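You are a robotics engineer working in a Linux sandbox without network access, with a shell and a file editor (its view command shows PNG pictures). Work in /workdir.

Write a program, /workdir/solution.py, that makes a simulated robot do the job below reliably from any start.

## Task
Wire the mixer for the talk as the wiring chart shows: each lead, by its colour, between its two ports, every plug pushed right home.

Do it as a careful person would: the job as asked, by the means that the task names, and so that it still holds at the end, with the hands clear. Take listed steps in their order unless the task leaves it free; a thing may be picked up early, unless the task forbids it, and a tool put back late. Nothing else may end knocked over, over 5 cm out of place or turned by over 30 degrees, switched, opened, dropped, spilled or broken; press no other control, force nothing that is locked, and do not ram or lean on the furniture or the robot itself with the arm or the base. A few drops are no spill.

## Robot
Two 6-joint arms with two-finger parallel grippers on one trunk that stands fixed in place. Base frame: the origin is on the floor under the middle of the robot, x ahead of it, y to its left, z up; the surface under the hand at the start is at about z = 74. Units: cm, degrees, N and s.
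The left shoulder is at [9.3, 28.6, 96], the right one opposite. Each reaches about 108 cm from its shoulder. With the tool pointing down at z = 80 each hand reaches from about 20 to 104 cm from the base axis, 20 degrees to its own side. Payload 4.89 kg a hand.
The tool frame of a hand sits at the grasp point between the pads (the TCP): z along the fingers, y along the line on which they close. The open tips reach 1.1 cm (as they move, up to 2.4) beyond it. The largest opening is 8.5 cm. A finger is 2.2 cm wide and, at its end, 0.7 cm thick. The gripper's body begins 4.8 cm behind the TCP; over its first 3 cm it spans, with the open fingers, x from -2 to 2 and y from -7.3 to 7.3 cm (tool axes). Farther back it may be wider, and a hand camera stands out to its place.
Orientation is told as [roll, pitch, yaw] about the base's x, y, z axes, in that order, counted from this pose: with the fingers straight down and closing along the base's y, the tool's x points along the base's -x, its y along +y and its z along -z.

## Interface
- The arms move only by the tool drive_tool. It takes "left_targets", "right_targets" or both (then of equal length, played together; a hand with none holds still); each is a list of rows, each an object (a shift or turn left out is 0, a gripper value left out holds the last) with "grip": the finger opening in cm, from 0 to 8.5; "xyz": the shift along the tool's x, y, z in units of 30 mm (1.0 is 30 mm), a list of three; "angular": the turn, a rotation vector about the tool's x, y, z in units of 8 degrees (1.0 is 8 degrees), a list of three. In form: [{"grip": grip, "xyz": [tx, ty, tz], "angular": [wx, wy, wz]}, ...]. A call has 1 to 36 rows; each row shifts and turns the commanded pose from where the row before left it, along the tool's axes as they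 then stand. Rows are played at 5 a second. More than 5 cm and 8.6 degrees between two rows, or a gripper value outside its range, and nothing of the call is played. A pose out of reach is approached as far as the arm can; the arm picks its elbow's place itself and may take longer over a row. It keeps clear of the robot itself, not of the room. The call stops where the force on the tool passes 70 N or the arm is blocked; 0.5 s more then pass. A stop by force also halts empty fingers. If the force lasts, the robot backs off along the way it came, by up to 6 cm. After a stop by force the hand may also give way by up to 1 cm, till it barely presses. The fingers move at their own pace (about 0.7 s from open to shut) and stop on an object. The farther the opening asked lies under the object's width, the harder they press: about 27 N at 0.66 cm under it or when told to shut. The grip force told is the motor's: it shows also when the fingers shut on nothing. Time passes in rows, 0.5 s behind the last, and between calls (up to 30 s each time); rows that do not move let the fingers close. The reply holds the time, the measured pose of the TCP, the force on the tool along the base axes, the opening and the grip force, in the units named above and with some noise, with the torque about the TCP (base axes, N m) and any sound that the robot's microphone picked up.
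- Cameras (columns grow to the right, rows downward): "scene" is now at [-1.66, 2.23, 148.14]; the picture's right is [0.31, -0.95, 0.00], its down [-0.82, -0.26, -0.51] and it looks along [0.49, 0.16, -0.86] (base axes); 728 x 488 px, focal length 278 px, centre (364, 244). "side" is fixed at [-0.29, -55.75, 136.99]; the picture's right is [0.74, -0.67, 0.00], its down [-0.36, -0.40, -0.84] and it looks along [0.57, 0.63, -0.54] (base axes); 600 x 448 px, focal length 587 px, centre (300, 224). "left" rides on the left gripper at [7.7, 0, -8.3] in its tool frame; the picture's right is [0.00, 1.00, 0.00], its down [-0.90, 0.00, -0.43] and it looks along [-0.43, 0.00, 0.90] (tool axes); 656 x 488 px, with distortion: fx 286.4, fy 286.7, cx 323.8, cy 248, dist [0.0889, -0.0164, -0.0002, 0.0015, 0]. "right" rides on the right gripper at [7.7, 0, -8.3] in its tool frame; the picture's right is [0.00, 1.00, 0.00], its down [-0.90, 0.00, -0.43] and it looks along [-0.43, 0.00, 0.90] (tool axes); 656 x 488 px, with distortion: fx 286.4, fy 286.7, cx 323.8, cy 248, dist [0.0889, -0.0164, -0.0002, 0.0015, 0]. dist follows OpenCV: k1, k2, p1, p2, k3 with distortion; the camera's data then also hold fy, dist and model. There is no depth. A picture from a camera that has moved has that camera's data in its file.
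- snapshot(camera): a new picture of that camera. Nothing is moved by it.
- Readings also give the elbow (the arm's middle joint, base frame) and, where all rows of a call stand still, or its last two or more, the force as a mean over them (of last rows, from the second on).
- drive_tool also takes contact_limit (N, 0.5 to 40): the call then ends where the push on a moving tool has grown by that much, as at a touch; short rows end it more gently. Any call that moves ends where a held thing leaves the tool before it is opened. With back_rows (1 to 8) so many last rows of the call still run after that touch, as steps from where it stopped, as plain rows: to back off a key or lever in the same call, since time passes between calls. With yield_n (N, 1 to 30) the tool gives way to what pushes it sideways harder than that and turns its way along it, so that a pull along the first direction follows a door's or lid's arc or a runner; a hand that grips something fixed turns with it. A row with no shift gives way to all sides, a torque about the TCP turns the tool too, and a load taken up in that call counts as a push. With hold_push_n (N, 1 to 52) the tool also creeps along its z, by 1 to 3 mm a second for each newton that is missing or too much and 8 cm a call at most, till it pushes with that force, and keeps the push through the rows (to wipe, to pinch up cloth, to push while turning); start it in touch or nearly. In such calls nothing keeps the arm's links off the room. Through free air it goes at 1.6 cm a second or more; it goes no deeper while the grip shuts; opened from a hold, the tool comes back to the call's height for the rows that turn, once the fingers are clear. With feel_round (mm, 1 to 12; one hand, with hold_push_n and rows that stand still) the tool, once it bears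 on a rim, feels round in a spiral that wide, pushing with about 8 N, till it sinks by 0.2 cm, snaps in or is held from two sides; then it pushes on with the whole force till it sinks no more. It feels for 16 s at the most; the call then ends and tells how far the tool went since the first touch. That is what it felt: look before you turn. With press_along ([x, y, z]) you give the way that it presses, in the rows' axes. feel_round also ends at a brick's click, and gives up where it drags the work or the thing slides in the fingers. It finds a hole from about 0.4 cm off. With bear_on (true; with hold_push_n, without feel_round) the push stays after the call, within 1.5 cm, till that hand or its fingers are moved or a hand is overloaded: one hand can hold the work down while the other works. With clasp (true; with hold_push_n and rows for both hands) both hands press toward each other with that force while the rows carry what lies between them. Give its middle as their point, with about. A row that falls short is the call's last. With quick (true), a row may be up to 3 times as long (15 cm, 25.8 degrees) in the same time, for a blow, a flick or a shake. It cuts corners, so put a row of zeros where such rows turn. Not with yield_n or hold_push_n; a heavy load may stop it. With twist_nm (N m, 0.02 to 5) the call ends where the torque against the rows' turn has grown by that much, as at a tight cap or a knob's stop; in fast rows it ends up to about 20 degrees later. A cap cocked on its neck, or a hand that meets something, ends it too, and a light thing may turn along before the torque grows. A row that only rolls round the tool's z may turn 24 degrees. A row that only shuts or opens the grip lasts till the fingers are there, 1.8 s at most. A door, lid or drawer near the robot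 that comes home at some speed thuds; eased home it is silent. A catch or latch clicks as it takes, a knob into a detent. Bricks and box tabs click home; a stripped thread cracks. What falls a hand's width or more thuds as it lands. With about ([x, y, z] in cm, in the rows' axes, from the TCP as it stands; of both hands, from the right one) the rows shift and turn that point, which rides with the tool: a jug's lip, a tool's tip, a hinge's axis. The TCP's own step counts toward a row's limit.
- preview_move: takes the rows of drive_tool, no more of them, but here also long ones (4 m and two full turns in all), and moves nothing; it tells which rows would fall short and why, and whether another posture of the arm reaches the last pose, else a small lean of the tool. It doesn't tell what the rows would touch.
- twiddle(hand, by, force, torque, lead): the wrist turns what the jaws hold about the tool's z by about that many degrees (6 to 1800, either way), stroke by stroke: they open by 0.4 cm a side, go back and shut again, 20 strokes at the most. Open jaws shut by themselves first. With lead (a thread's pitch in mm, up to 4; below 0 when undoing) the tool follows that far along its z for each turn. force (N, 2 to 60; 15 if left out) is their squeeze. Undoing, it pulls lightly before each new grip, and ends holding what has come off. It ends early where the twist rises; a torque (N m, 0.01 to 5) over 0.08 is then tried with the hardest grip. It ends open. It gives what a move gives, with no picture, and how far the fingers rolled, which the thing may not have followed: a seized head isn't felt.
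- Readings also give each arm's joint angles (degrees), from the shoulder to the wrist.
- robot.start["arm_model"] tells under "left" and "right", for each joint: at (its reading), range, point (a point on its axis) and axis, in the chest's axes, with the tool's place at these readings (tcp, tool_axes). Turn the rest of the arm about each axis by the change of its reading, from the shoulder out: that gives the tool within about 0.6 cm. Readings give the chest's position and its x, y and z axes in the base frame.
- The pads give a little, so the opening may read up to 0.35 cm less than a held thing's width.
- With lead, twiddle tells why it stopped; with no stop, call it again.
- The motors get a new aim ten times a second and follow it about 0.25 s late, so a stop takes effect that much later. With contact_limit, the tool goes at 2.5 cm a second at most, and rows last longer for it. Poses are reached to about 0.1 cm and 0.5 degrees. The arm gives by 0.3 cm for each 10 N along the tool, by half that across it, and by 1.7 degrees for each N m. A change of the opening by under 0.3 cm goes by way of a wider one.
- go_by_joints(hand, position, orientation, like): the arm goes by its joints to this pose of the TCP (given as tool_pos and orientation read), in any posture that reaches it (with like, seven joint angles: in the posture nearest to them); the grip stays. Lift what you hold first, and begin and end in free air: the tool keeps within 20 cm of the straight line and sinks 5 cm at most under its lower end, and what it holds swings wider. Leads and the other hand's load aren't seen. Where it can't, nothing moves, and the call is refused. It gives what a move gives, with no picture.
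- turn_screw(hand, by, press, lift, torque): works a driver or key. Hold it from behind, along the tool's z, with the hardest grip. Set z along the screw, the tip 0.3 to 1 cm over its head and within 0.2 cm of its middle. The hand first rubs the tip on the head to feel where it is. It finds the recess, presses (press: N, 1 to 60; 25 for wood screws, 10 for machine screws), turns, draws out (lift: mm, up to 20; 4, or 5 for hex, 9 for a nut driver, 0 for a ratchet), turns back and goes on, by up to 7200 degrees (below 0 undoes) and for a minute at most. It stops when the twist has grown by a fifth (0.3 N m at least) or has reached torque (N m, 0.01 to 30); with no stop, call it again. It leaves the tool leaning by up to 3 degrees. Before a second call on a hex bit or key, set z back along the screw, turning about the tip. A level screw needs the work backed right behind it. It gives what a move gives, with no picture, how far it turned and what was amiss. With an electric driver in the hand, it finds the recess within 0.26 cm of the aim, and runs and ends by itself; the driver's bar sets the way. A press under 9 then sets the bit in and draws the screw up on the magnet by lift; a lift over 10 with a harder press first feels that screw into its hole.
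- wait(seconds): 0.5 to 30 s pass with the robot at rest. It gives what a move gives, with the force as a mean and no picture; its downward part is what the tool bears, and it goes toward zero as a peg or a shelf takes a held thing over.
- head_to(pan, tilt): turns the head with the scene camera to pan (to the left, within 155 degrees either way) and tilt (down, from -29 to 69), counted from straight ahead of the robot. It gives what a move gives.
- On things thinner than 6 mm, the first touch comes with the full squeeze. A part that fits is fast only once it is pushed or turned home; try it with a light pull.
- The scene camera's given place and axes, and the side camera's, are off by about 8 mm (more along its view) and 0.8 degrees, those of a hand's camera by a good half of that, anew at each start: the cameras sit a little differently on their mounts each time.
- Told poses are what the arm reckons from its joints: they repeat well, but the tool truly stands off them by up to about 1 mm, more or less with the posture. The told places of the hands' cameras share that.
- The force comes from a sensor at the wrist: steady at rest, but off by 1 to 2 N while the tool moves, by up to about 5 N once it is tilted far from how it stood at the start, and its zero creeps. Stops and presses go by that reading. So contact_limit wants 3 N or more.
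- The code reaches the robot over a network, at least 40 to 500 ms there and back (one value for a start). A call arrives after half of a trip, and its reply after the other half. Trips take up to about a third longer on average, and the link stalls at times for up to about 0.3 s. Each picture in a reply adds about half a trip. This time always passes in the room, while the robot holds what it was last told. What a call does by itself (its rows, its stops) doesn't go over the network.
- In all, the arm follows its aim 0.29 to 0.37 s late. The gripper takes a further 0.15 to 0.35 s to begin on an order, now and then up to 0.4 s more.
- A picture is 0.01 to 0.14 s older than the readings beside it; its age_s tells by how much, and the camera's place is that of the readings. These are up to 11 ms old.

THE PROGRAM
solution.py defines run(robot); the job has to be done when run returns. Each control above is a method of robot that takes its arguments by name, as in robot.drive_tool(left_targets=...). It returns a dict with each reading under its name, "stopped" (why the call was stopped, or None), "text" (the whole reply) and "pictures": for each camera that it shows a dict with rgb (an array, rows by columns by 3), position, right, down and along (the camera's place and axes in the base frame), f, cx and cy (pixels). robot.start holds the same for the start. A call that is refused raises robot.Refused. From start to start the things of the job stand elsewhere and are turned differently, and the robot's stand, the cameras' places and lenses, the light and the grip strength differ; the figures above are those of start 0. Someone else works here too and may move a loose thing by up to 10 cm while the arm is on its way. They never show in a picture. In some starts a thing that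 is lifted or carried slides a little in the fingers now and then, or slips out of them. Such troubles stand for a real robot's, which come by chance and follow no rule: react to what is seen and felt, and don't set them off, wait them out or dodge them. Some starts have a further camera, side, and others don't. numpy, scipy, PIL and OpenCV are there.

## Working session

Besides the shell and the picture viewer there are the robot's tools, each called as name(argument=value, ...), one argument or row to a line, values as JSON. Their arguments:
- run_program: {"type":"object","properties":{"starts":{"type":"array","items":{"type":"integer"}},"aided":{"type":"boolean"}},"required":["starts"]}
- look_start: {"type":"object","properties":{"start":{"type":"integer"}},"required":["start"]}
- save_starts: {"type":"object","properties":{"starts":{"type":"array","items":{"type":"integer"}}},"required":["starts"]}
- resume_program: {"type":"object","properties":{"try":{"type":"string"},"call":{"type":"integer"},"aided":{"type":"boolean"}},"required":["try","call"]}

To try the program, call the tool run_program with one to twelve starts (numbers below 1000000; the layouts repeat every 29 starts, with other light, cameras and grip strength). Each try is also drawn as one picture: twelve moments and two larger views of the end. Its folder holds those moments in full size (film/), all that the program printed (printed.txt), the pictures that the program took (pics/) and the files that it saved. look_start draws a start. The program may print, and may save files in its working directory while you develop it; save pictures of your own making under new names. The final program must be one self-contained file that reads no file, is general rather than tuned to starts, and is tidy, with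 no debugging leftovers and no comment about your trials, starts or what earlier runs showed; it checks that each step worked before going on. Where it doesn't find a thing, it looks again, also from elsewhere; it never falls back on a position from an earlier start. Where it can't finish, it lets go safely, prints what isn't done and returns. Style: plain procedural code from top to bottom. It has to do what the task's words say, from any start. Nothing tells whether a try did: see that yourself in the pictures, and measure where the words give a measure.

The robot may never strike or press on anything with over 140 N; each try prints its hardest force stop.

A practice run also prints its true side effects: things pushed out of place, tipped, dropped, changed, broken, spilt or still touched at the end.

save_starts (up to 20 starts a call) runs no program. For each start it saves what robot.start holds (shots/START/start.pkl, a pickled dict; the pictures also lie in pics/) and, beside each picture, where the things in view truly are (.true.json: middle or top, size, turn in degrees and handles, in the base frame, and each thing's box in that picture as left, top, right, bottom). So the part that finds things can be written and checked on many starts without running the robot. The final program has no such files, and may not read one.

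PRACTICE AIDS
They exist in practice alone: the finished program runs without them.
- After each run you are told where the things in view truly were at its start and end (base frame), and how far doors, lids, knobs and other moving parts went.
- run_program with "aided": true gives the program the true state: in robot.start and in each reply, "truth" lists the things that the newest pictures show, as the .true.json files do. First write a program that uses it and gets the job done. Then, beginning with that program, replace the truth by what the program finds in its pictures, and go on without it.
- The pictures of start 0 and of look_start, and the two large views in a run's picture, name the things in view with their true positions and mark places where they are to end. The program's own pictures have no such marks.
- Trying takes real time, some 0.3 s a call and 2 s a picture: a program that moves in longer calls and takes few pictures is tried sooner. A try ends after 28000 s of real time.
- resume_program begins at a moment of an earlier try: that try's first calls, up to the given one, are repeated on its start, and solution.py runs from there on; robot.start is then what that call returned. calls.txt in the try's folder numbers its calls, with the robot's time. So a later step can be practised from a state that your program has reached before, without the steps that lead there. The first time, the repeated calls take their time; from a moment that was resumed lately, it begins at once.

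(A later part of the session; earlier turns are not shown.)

View /workdir/tmp/side_0.png

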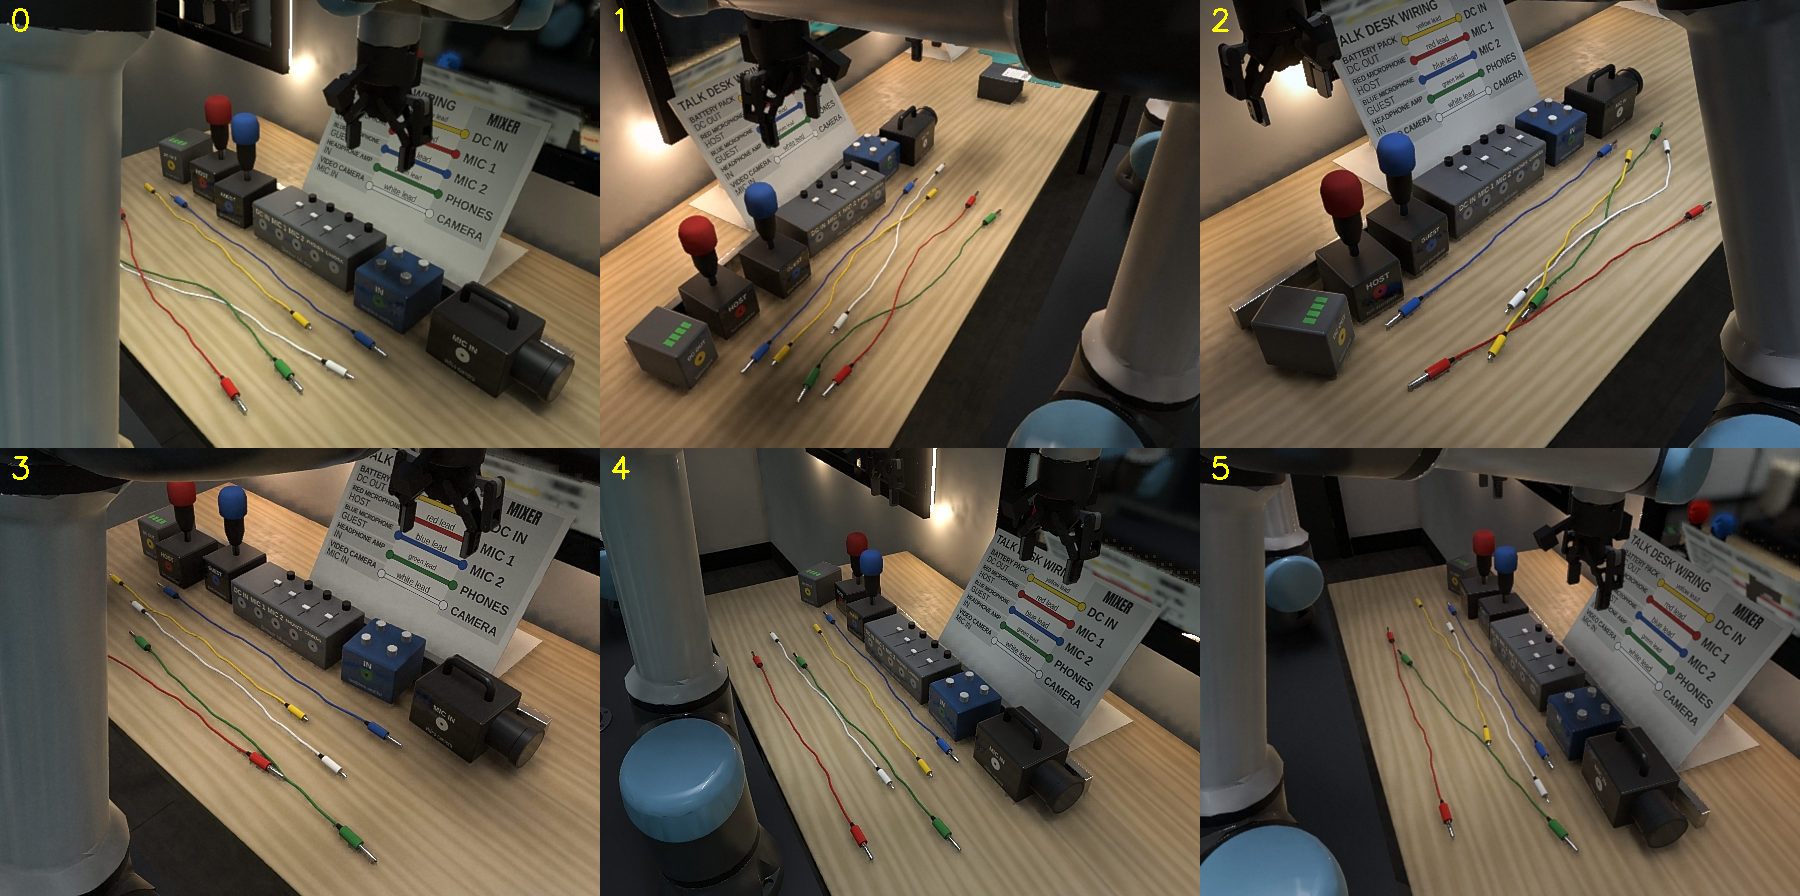

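View /workdir/tmp/scene_0.png

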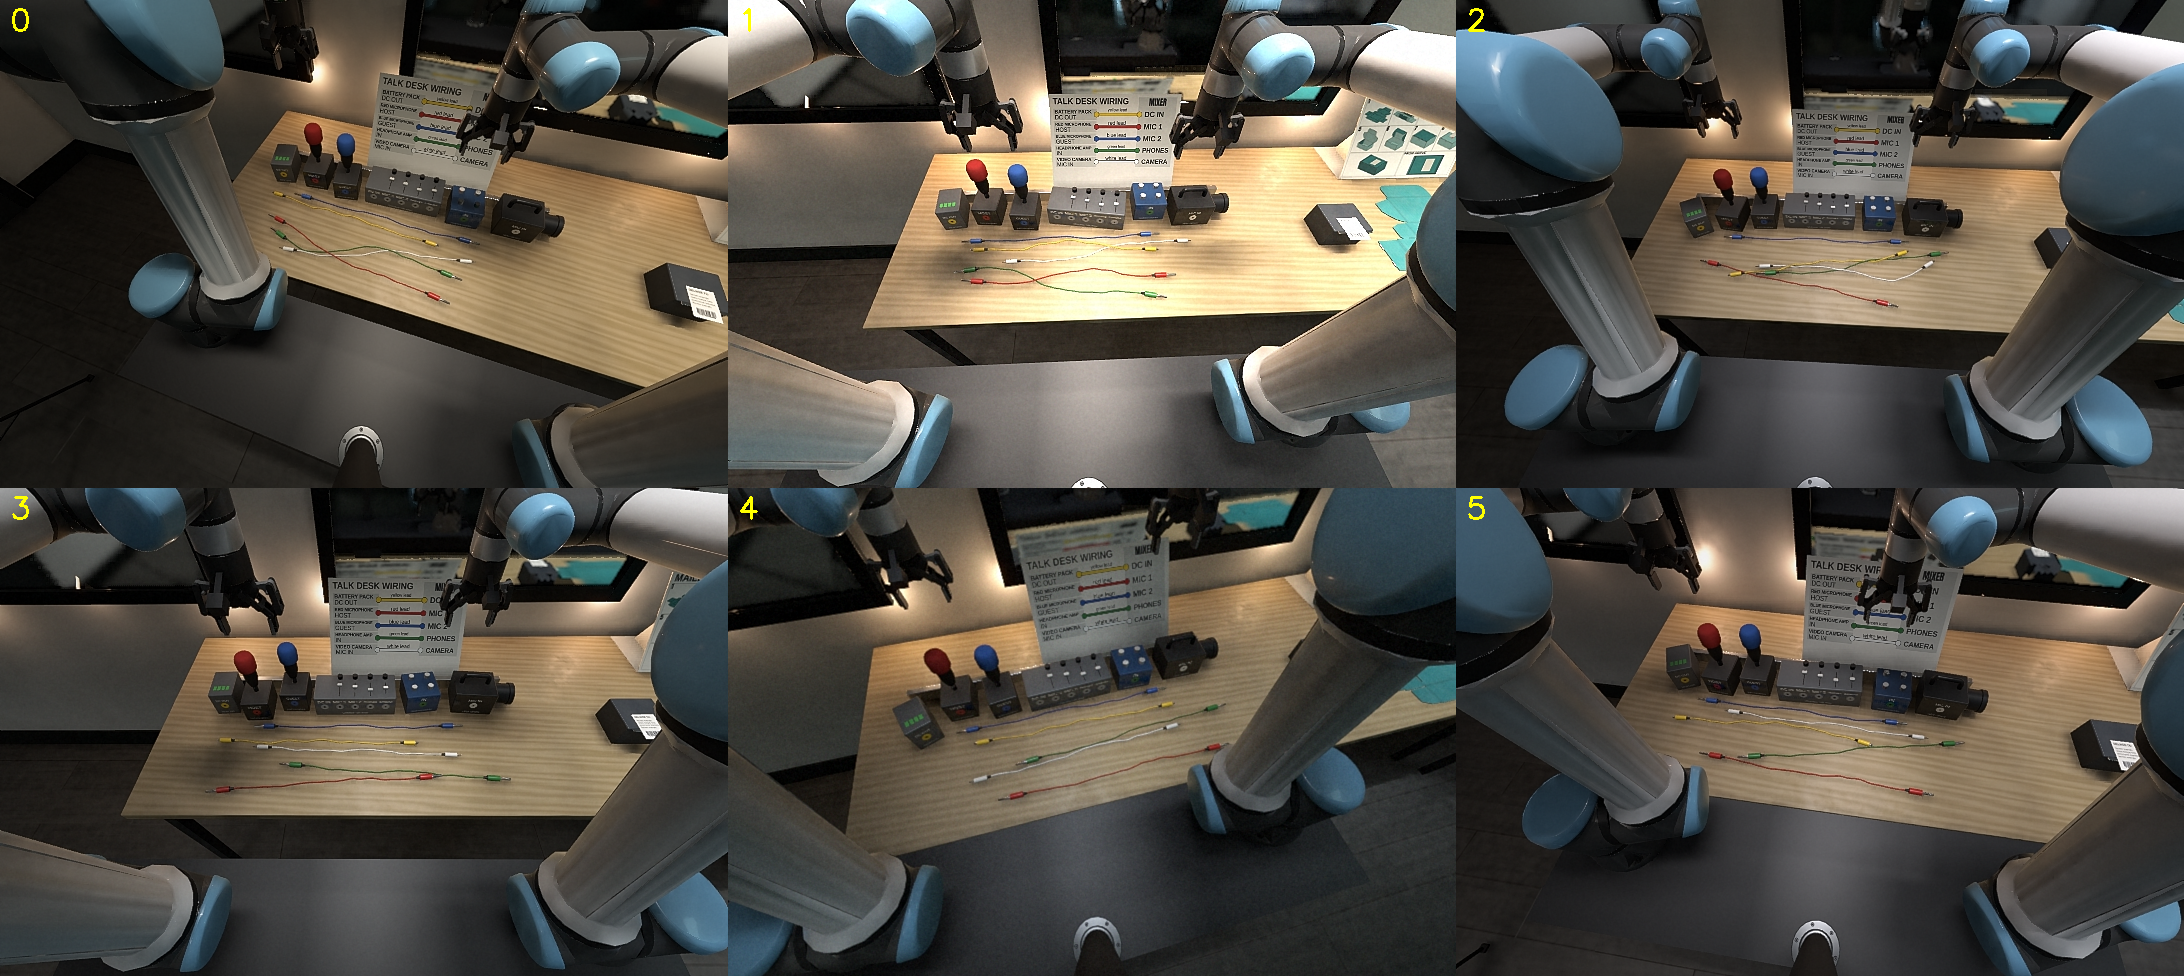

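```bash
cd /workdir; cat > tmp/m2.py <<'E'
import pickle, json, numpy as np, cv2
def rect(p, x0=15,x1=85,y0=-60,y1=60,z=75,s=5):
    xs=np.arange(x1,x0,-1/s); ys=np.arange(y1,y0,-1/s)
    Y,X=np.meshgrid(ys,xs)
    P=np.stack([X,Y,np.full_like(X,z)],-1)-p['position']
    u=P@p['right']/(P@p['along'])*p['f']+p['cx']; v=P@p['down']/(P@p['along'])*p['f']+p['cy']
    return cv2.remap(p['rgb'][:,:,::-1],u.astype('f4'),v.astype('f4'),cv2.INTER_CUBIC)
for g in (0,15):
    ims=[]
    for i in range(g,g+15):
        s=pickle.load(open(f'shots/{i%29}/start.pkl','rb'))
        im=rect(s['pictures']['scene'],x1=115)
        cv2.putText(im,str(i),(10,30),0,1,(0,255,255),2)
        ims.append(im[60:])
        cv2.putText(ims[-1],str(i),(10,30),0,1,(0,255,255),2)
    cv2.imwrite(f'tmp/rect_{g}.png',np.vstack([np.hstack(ims[k:k+3]) for k in range(0,15,3)]))
names={}
for i in range(29):
    for c in ('scene','left','right','side'):
        t=json.load(open(f'shots/{i}/pics/000_{c}.true.json'))
        for th in t['things']:
            if 'plug' in th['name'] or 'lead' in th['name']: continue
            names.setdefault(th['name'],{})[i]=th
for n,d in names.items():
    print(n)
    for i,th in d.items(): print('  ',i,{k:v for k,v in th.items() if k not in('name','box')})
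E
python3 tmp/m2.py
```

```text
headphone amplifier
   0 {'centre': [59.9, -11.6, 78.5], 'size': [10.0, 10.0, 9.1], 'yaw': -86.0, 'tilt': 0, 'foot_top_z': [74.0, 83.1]}
   8 {'centre': [64.9, -16.3, 78.5], 'size': [10.0, 10.0, 9.1], 'yaw': -96.0, 'tilt': 0, 'foot_top_z': [74.0, 83.1]}
   10 {'centre': [63.8, -22.4, 78.5], 'size': [10.0, 10.0, 9.1], 'yaw': -86.0, 'tilt': 0, 'foot_top_z': [74.0, 83.1]}
   11 {'centre': [59.6, -22.0, 78.5], 'size': [10.0, 10.0, 9.1], 'yaw': -90.0, 'tilt': 0, 'foot_top_z': [74.0, 83.1]}
   25 {'centre': [53.3, -16.6, 78.5], 'size': [10.0, 10.0, 9.1], 'yaw': -92.0, 'tilt': 0, 'foot_top_z': [74.0, 83.1]}
video camera
   1 {'centre': [63.4, -37.8, 80.3], 'size': [17.5, 10.0, 12.5], 'yaw': -89.0, 'tilt': 0, 'foot_top_z': [74.0, 86.5]}
   3 {'centre': [64.8, -34.2, 80.3], 'size': [17.5, 10.0, 12.5], 'yaw': -94.0, 'tilt': 0, 'foot_top_z': [74.0, 86.5]}
   19 {'centre': [64.2, -38.1, 80.3], 'size': [17.5, 10.0, 12.5], 'yaw': -91.0, 'tilt': 0, 'foot_top_z': [74.0, 86.5]}
   24 {'centre': [54.5, -43.1, 80.3], 'size': [17.5, 10.0, 12.5], 'yaw': -95.0, 'tilt': 0, 'foot_top_z': [74.0, 86.5]}
   27 {'centre': [64.7, -33.8, 80.3], 'size': [17.5, 10.0, 12.5], 'yaw': -96.0, 'tilt': 0, 'foot_top_z': [74.0, 86.5]}
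host microphone
   2 {'centre': [63.7, 32.2, 84.6], 'size': [8.0, 10.0, 21.2], 'yaw': -97.0, 'tilt': 0, 'foot_top_z': [74.0, 95.2]}
   4 {'centre': [56.0, 23.0, 84.6], 'size': [8.0, 10.0, 21.2], 'yaw': -90.0, 'tilt': 0, 'foot_top_z': [74.0, 95.2]}
   5 {'centre': [53.7, 37.0, 84.6], 'size': [8.0, 10.0, 21.2], 'yaw': -94.0, 'tilt': 0, 'foot_top_z': [74.0, 95.2]}
   9 {'centre': [57.9, 26.8, 84.6], 'size': [8.0, 10.0, 21.2], 'yaw': -92.0, 'tilt': 0, 'foot_top_z': [74.0, 95.2]}
   14 {'centre': [60.4, 32.3, 84.6], 'size': [8.0, 10.0, 21.2], 'yaw': -90.0, 'tilt': 0, 'foot_top_z': [74.0, 95.2]}
   16 {'centre': [57.9, 22.1, 84.6], 'size': [8.0, 10.0, 21.2], 'yaw': -93.0, 'tilt': 0, 'foot_top_z': [74.0, 95.2]}
   18 {'centre': [62.9, 32.8, 84.6], 'size': [8.0, 10.0, 21.2], 'yaw': -87.0, 'tilt': 0, 'foot_top_z': [74.0, 95.2]}
   22 {'centre': [64.1, 37.5, 84.6], 'size': [8.0, 10.0, 21.2], 'yaw': -83.0, 'tilt': 0, 'foot_top_z': [74.0, 95.2]}
   26 {'centre': [59.0, 28.3, 84.6], 'size': [8.0, 10.0, 21.2], 'yaw': -83.0, 'tilt': 0, 'foot_top_z': [74.0, 95.2]}
guest microphone
   6 {'centre': [66.0, 12.0, 84.6], 'size': [8.0, 10.0, 21.2], 'yaw': -90.0, 'tilt': 0, 'foot_top_z': [74.0, 95.2]}
   7 {'centre': [61.0, 22.3, 84.6], 'size': [8.0, 10.0, 21.2], 'yaw': -89.0, 'tilt': 0, 'foot_top_z': [74.0, 95.2]}
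   12 {'centre': [53.7, 6.8, 84.6], 'size': [8.0, 10.0, 21.2], 'yaw': -88.0, 'tilt': 0, 'foot_top_z': [74.0, 95.2]}
   13 {'centre': [63.2, 17.2, 84.7], 'size': [8.0, 10.0, 21.2], 'yaw': -88.0, 'tilt': 1, 'foot_top_z': [74.0, 95.3]}
   15 {'centre': [53.4, 23.1, 84.6], 'size': [8.0, 10.0, 21.2], 'yaw': -93.0, 'tilt': 0, 'foot_top_z': [74.0, 95.2]}
   17 {'centre': [66.0, 12.0, 84.6], 'size': [8.0, 10.0, 21.2], 'yaw': -90.0, 'tilt': 0, 'foot_top_z': [74.0, 95.2]}
   20 {'centre': [55.0, 16.9, 84.6], 'size': [8.0, 10.0, 21.2], 'yaw': -76.0, 'tilt': 0, 'foot_top_z': [74.0, 95.2]}
   23 {'centre': [65.5, 11.0, 84.6], 'size': [8.0, 10.0, 21.2], 'yaw': -93.0, 'tilt': 0, 'foot_top_z': [74.0, 95.2]}
   28 {'centre': [61.0, 7.0, 84.6], 'size': [8.0, 10.0, 21.2], 'yaw': -90.0, 'tilt': 0, 'foot_top_z': [74.0, 95.2]}
wiring chart
   21 {'centre': [75.9, -18.4, 87.3], 'size': [42.0, 19.3, 26.5], 'yaw': -90.0, 'tilt': 0, 'foot_top_z': [74.0, 100.5]}
```

View /workdir/tmp/rect_0.png

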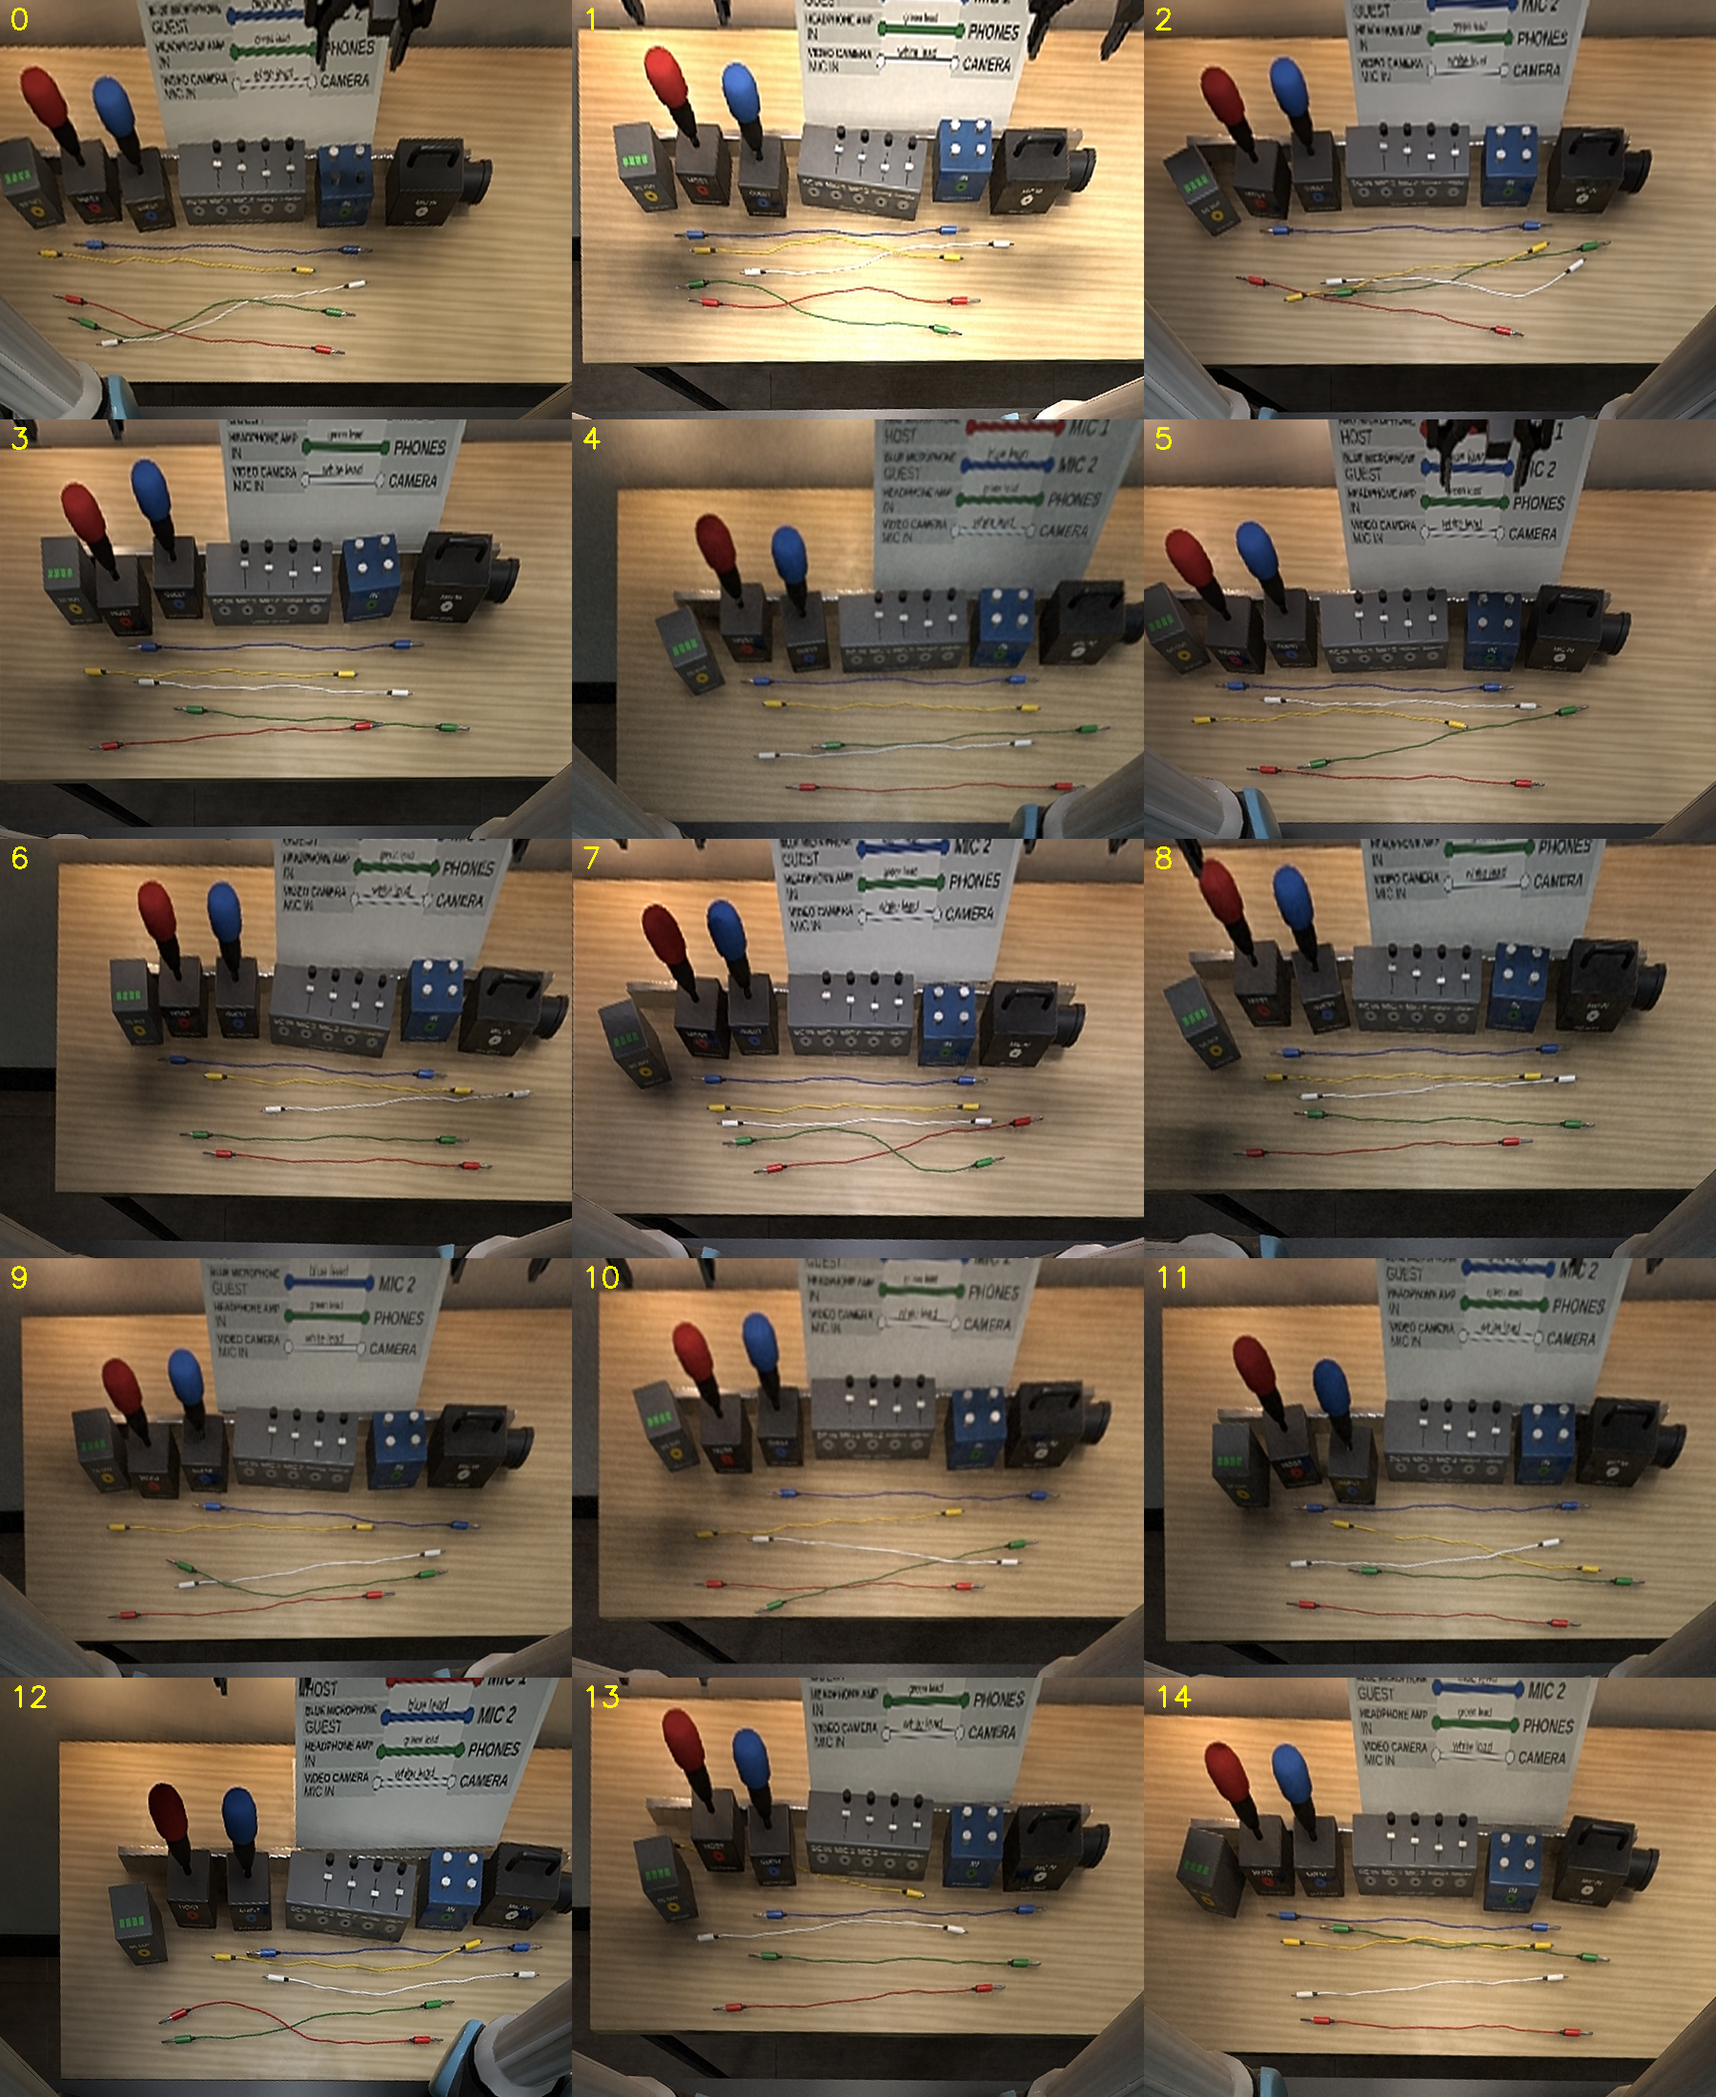

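View /workdir/tmp/rect_15.png

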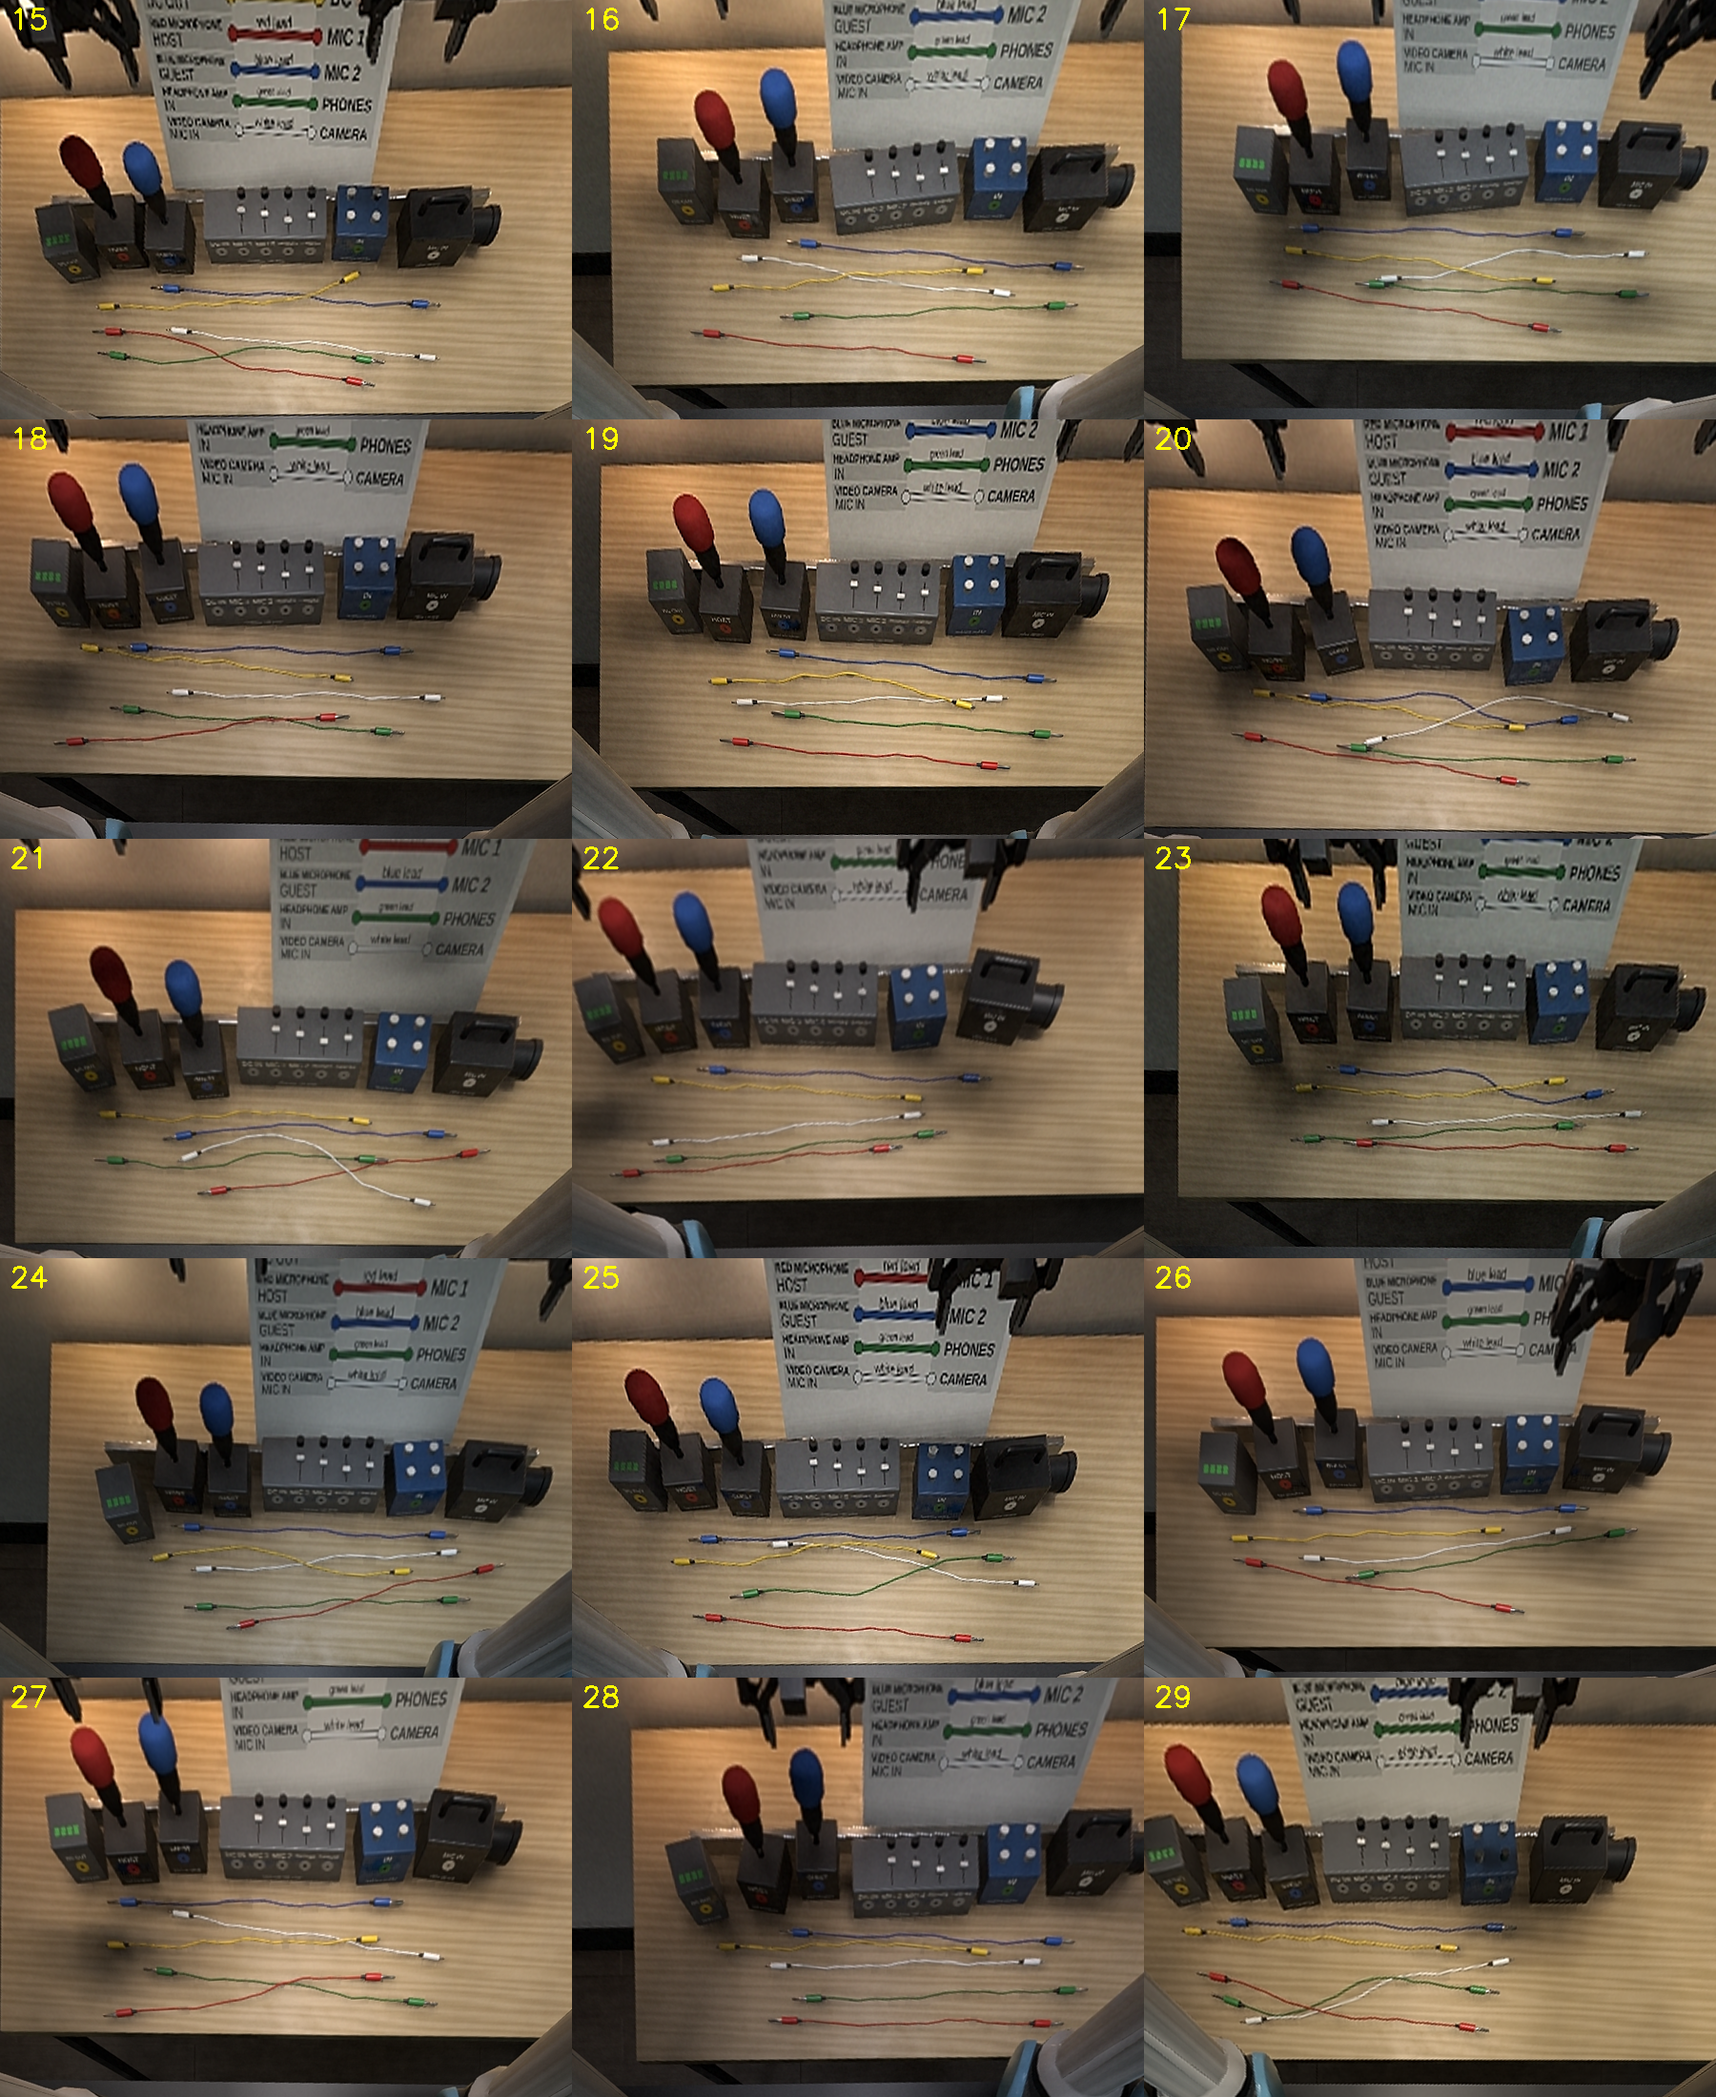

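```bash
cd /workdir; cat > tmp/base.py <<'E'
import numpy as np, cv2, pickle
from scipy.spatial.transform import Rotation as Rot
R0 = np.diag([-1.0, 1.0, -1.0])
S = {}
def frame(yaw, tilt=0.0, roll=0.0):
    return Rot.from_euler('xyz', [roll, -tilt, yaw], degrees=True).as_matrix() @ R0
def pose(h):
    r = S['r']
    return np.array(r[h+'_tool_pos'], float), Rot.from_euler('xyz', r[h+'_orientation'], degrees=True).as_matrix() @ R0
def rows_to(p, R, p1, R1, step=4.0, turn=8.0, grip=None):
    rv = Rot.from_matrix(R.T @ R1).as_rotvec()
    n = int(max(1, np.ceil(np.linalg.norm(p1-p)/step), np.ceil(np.degrees(np.linalg.norm(rv))/turn)))
    out = []
    for i in range(n):
        Ri = R @ Rot.from_rotvec(rv*i/n).as_matrix()
        row = {'xyz': (Ri.T @ (p1-p)/n/3).tolist(), 'angular': (np.degrees(rv)/n/8).tolist()}
        if grip is not None: row['grip'] = grip
        out.append(row)
    return out
def drive(h, rows, **kw):
    r = S['robot'].drive_tool(**{h+'_targets': rows}, **kw)
    S['r'] = r
    return r
def move(h, p1, R1=None, step=4.0, grip=None, **kw):
    p, R = pose(h)
    if R1 is None: R1 = R
    p1 = np.array(p1, float)
    rows = rows_to(p, R, p1, R1, step, grip=grip)
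    for i in range(0, len(rows), 36):
        r = drive(h, rows[i:i+36], **kw)
    q, Q = pose(h)
    print(h, 'to', p1.round(2), 'err', (q-p1).round(2), np.degrees(Rot.from_matrix(Q@R1.T).as_rotvec()).round(2), 'stop', r['stopped'], 'F', r[h+'_ft_force'], 'w', r[h+'_gripper_width'], 't', r['clock'], list(r.get('pictures', {})))
    return r
LOG = []
def snap(cam, name=''):
    r = S['robot'].snapshot(camera=cam)
    pic = r['pictures'][cam]
    LOG.append(dict(cam=cam, name=name, pic=pic, r={k: v for k, v in S['r'].items() if k != 'pictures'}, sr={k: v for k, v in r.items() if k != 'pictures'}))
    pickle.dump(LOG, open('log.pkl', 'wb'))
    return pic
E
cat tmp/base.py > solution.py; cat >> solution.py <<'E'
def run(robot):
    S['robot'] = robot; S['r'] = robot.start
    r = move('left', [40, 45, 110])
    print(r['text'])
    move('right', [42, -9, 104])
    snap('right')
    print(LOG[-1]['sr'])
    move('right', [45, 6, 90], frame(0, 25))
    snap('right')
    move('right', [48, 6, 81], frame(0, 25))
    snap('right')
    move('right', [48, -11, 81], frame(0, 25))
    snap('right')
    move('right', [48, -26, 81], frame(0, 25))
    snap('right')
    move('right', [46, -4.2, 82], frame(-90, 25))
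    snap('right')
    snap('side')
    move('right', [46, -4.2, 79], frame(-90, 0))
    snap('right')
    move('right', [50, -14, 88], frame(-90, 0))
    move('right', [44, -14, 80], frame(-90, 0))
    snap('right')
    move('right', [40, -30, 100], frame(0, 0))
    move('left', [45, 45, 90], frame(0, 25))
    snap('left')
    move('left', [48, 48, 81], frame(0, 25))
    snap('left')
    move('left', [48, 32, 81], frame(0, 25))
    snap('left')
E
```

```text
(no output)
```

run_program(
  starts=[0],
  aided=true,
)

```text
start 0: the program ran to its end; ended at 28 s after 26 calls; force stops 0; side effects: none; picture: runs/003_start0/film.png
truly, at the start (base frame, cm): yellow lead middle [47.7, 22.1, 74.3]; yellow plug middle [49.3, 48.4, 74.6], turned 172.0 degrees; yellow plug middle [46.0, -4.2, 74.6], turned 4.0 degrees; red lead middle [33.2, 17.8, 74.4]; red plug middle [39.9, 44.3, 74.7], turned 26.0 degrees; red plug middle [29.3, -9.2, 74.7], turned -175.0 degrees; blue lead middle [50.7, 12.6, 74.3]; blue plug middle [51.1, 40.0, 74.7], turned -160.0 degrees; blue plug middle [50.1, -14.8, 74.7], turned -6.0 degrees; green lead middle [36.5, 15.2, 74.3]; green plug middle [35.0, 41.3, 74.7], turned -34.0 degrees; green plug middle [37.1, -11.4, 74.7], turned 167.0 degrees; white lead middle [37.3, 10.5, 74.3]; white plug middle [30.8, 36.1, 74.6], turned -163.0 degrees; white plug middle [43.1, -15.3, 74.6], turned -165.0 degrees; headphone amplifier middle [59.9, -11.6, 78.5], turned -86.0 degrees
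truly, at the end (base frame, cm): yellow lead middle [47.7, 22.1, 74.3]; yellow plug middle [49.3, 48.4, 74.6], turned 172.0 degrees; yellow plug middle [46.0, -4.2, 74.6], turned 4.0 degrees; red lead middle [33.2, 17.8, 74.4]; red plug middle [39.9, 44.3, 74.7], turned 26.0 degrees; red plug middle [29.3, -9.2, 74.7], turned -175.0 degrees; blue lead middle [50.7, 12.6, 74.3]; blue plug middle [51.1, 40.0, 74.7], turned -160.0 degrees; blue plug middle [50.1, -14.8, 74.7], turned -6.0 degrees; green lead middle [36.5, 15.2, 74.3]; green plug middle [37.1, -11.4, 74.7], turned 167.0 degrees; white lead middle [37.3, 10.5, 74.3]; white plug middle [30.8, 36.1, 74.6], turned -163.0 degrees; white plug middle [43.1, -15.3, 74.6], turned -165.0 degrees; guest microphone middle [59.2, 26.9, 84.6], turned -81.0 degrees; host microphone middle [60.7, 37.8, 84.6], turned -84.0 degrees
4.0, 75.4]}, {'name': 'blue plug', 'centre': [50.1, -14.8, 74.7], 'size': [1.4, 1.4, 7.2], 'yaw': -6.0, 'tilt': 90, 'foot_top_z': [74.0, 75.4]}, {'name': 'green lead', 'centre': [36.5, 15.2, 74.3], 'corners': [[33.9, 38.1, 74.7], [37.5, -8.0, 74.7], [37.5, -8.0, 74.7], [33.9, 38.1, 74.7]], 'top_z': 74.7}, {'name': 'green plug', 'centre': [35.0, 41.3, 74.7], 'size': [1.4, 1.4, 7.2], 'yaw': -34.0, 'tilt': 90, 'foot_top_z': [74.0, 75.4]}, {'name': 'green plug', 'centre': [37.1, -11.4, 74.7], 'size': [1.4, 1.4, 7.2], 'yaw': 167.0, 'tilt': 90, 'foot_top_z': [74.0, 75.4]}, {'name': 'white lead', 'centre': [37.3, 10.5, 74.3], 'corners': [[31.2, 33.5, 74.6], [42.6, -12.7, 74.6], [42.6, -12.7, 74.6], [31.2, 33.5, 74.6]], 'top_z': 74.6}, {'name': 'white plug', 'centre': [30.8, 36.1, 74.6], 'size': [1.1, 1.1, 5.6], 'yaw': -163.0, 'tilt': 90, 'foot_top_z': [74.0, 75.1]}, {'name': 'white plug', 'centre': [43.1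, -15.3, 74.6], 'size': [1.1, 1.1, 5.6], 'yaw': -165.0, 'tilt': 90, 'foot_top_z': [74.0, 75.1]}, {'name': 'headphone amplifier', 'centre': [59.9, -11.6, 78.5], 'size': [10.0, 10.0, 9.1], 'yaw': -86.0, 'tilt': 0, 'foot_top_z': [74.0, 83.1]}]}
right to [45.  6. 90.] err [-0.08  0.07  0.05] [-0.18  0.2  -0.08] stop None F [-0.1, 0.3, -0.5] w 8.51 t 5.8 []
right to [48.  6. 81.] err [0.05 0.1  0.02] [-0.09  0.1  -0.04] stop None F [0.4, 0.0, -0.1] w 8.51 t 7.3 []
right to [ 48. -11.  81.] err [ 0.03 -0.05 -0.1 ] [0.27 0.   0.13] stop None F [-0.2, 0.7, -0.6] w 8.51 t 9.2 []
right to [ 48. -26.  81.] err [-0.05  0.01 -0.04] [0.27 0.   0.13] stop None F [0.4, 0.4, -0.9] w 8.51 t 11.0 []
right to [46.  -4.2 82. ] err [ 0.01 -0.06 -0.03] [-0.1  -0.27  0.03] stop None F [-0.8, -0.3, 0.0] w 8.51 t 14.3 []
right to [46.  -4.2 79. ] err [0.07 0.07 0.  ] [-0.2  0.  -0.1] stop None F [-0.4, -0.8, 0.1] w 8.51 t 16.3 []
right to [ 50. -14.  88.] err [ 0.01 -0.03 -0.08] [-0.1  0.1 -0. ] stop None F [-0.3, -0.1, -0.1] w 8.51 t 18.1 []
right to [ 44. -14.  80.] err [-0.03  0.01  0.01] [0. 0. 0.] stop None F [-0.3, -0.5, 0.2] w 8.51 t 19.4 []
right to [ 40. -30. 100.] err [ 0.04 -0.03  0.05] [ 0.3  0.2 -0.1] stop None F [-0.4, -0.5, -0.3] w 8.51 t 23.0 []
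left to [45. 45. 90.] err [0.   0.07 0.04] [ 0.09 -0.1  -0.16] stop None F [-0.8, 0.0, 1.6] w 8.51 t 24.9 []
left to [48. 48. 81.] err [-0.02 -0.05 -0.01] [-0.09  0.2   0.26] stop None F [-0.2, -0.1, 1.0] w 8.51 t 26.5 []
left to [48. 32. 81.] err [ 0.   -0.05 -0.05] [ 0.36 -0.2  -0.03] stop None F [-0.9, 1.0, 0.8] w 8.51 t 28.2 []
```

```bash
cd /workdir; ls -R runs/003_start0 | head -70; cut -c1-700 runs/003_start0/printed.txt | head -30; cat runs/003_start0/calls.txt | cut -c1-150 | head -8
cat > tmp/mont.py <<'E'
import sys, cv2, numpy as np
out=sys.argv[1]; n=int(sys.argv[2]); sc=float(sys.argv[3]); fs=sys.argv[4:]
ims=[]
for f in fs:
    im=cv2.imread(f); im=cv2.resize(im,(int(656*sc),int(488*sc)),interpolation=cv2.INTER_AREA if sc<1 else cv2.INTER_CUBIC)
    cv2.putText(im,f.split('/')[-1][:-4],(5,18),0,0.6,(0,255,255),1); ims.append(im)
while len(ims)%n: ims.append(np.zeros_like(ims[0]))
cv2.imwrite(out,np.vstack([np.hstack(ims[i:i+n]) for i in range(0,len(ims),n)]))
E
python3 tmp/mont.py tmp/a.png 3 1 $(ls runs/003_start0/pics/*.png | grep -v /000_)
```

```text
runs/003_start0:
calls.txt
film
film.png
log.pkl
pics
printed.txt
solution.py

runs/003_start0/film:
00_0s.png
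01_6s.png
02_6s.png
03_11s.png
04_11s.png
05_16s.png
06_16s.png
07_23s.png
08_23s.png
09_28s.png
10_28s.png
11_28s.png

runs/003_start0/pics:
000_left.json
000_left.png
000_right.json
000_right.png
000_scene.json
000_scene.png
000_side.json
000_side.png
003_right.json
003_right.png
006_right.json
006_right.png
008_right.json
008_right.png
010_right.json
010_right.png
013_right.json
013_right.png
015_right.json
015_right.png
016_side.json
016_side.png
019_right.json
019_right.png
022_right.json
022_right.png
026_left.json
026_left.png
028_left.json
028_left.png
031_left.json
031_left.png
left to [ 40.  45. 110.] err [ 0.02 -0.04 -0.01] [ 0.  -0.2  0. ] stop None F [0.3, -0.1, -0.1] w 8.51 t 2.1 []
clock: 2.1
left_tool_pos: [40.02, 44.96, 109.99]
left_orientation: [0.0, -0.2, 0.0]
left_ft_force: [0.3, -0.1, -0.1]
left_wrist_torque: [0.02, 0.05, 0.0]
left_gripper_width: 8.51
left_grasp_force: 0.0
left_joint angles: [-28.2, -24.9, 0.0, 115.5, 90.8, 89.8, -28.2]
left_elbow: [-9.5, 32.89, 134.51]
right_tool_pos: [55.33, -9.01, 102.41]
right_orientation: [0.0, 0.0, 0.0]
right_ft_force: [0.2, -1.0, -0.4]
right_wrist_torque: [0.15, 0.03, -0.01]
right_gripper_width: 8.51
right_grasp_force: 0.2
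right_joint angles: [20.7, 13.7, 0.0, 92.1, 105.9, 90.0, 20.7]
right_elbow: [15.21, -37.8, 137.31]
left joints allow a turn about the tool's z of: [140.0, -200.0]
chest position: [0.0, -0.0, 96.0]
chest axes: [[1.0, 0.0001, -0.0001], [-0.0001, 1.0, -0.0001], [0.0001, 0.0001, 1.0]]
head pan, tilt: [17.8, 59.3]
right to [ 42.  -9. 104.] err [-0.01 -0.09 -0.04] [ 0.  -0.2  0. ] stop None F [-0.1, -0.6, -0.4] w 8.51 t 3.6 []
{'stopped': None, 'text': 'taken', 'taken': '', 'truth': [{'name': 'yellow lead', 'centre': [47.7, 22.1, 74.3], 'corners': [[46.1, -1.8, 74.6], [46.1, -1.8, 74.6], [49.1, 46.1, 74.6], [49.1, 46.1, 74.6]], 'top_z': 74.6}, {'name': 'yellow plug', 'centre': [49.3, 48.4, 74.6], 'size': [1.1, 1.1, 5.2], 'yaw': 172.0, 'tilt': 90, 'foot_top_z': [74.0, 75.1]}, {'name': 'yellow plug', 'centre': [46.0, -4.2, 74.6], 'size': [1.1, 1.1, 5.2], 'yaw': 4.0, 'tilt': 90, 'foot_top_z': [74.0, 75.1]}, {'name': 'red lead', 'centre': [33.2, 17.8, 74.4], 'corners': [[29.9, -5.8, 74.7], [29.9, -5.8, 74.7], [39.2, 40.9, 74.7], [39.2, 40.9, 74.7]], 'top_z': 74.7}, {'name': 'red plug', 'centre': [39.9, 44.3, 74.7], 's
right to [45.  6. 90.] err [-0.08  0.07  0.05] [-0.18  0.2  -0.08] stop None F [-0.1, 0.3, -0.5] w 8.51 t 5.8 []
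right to [48.  6. 81.] err [0.05 0.1  0.02] [-0.09  0.1  -0.04] stop None F [0.4, 0.0, -0.1] w 8.51 t 7.3 []
right to [ 48. -11.  81.] err [ 0.03 -0.05 -0.1 ] [0.27 0.   0.13] stop None F [-0.2, 0.7, -0.6] w 8.51 t 9.2 []
right to [ 48. -26.  81.] err [-0.05  0.01 -0.04] [0.27 0.   0.13] stop None F [0.4, 0.4, -0.9] w 8.51 t 11.0 []
right to [46.  -4.2 82. ] err [ 0.01 -0.06 -0.03] [-0.1  -0.27  0.03] stop None F [-0.8, -0.3, 0.0] w 8.51 t 14.3 []
right to [46.  -4.2 79. ] err [0.07 0.07 0.  ] [-0.2  0.  -0.1] stop None F [-0.4, -0.8, 0.1] w 8.51 t 16.3 []
1 2.1 s drive_tool
2 3.6 s drive_tool
3 3.8 s snapshot
4 5.8 s drive_tool
5 5.9 s snapshot
6 7.3 s drive_tool
7 7.4 s snapshot
8 9.2 s drive_tool
```

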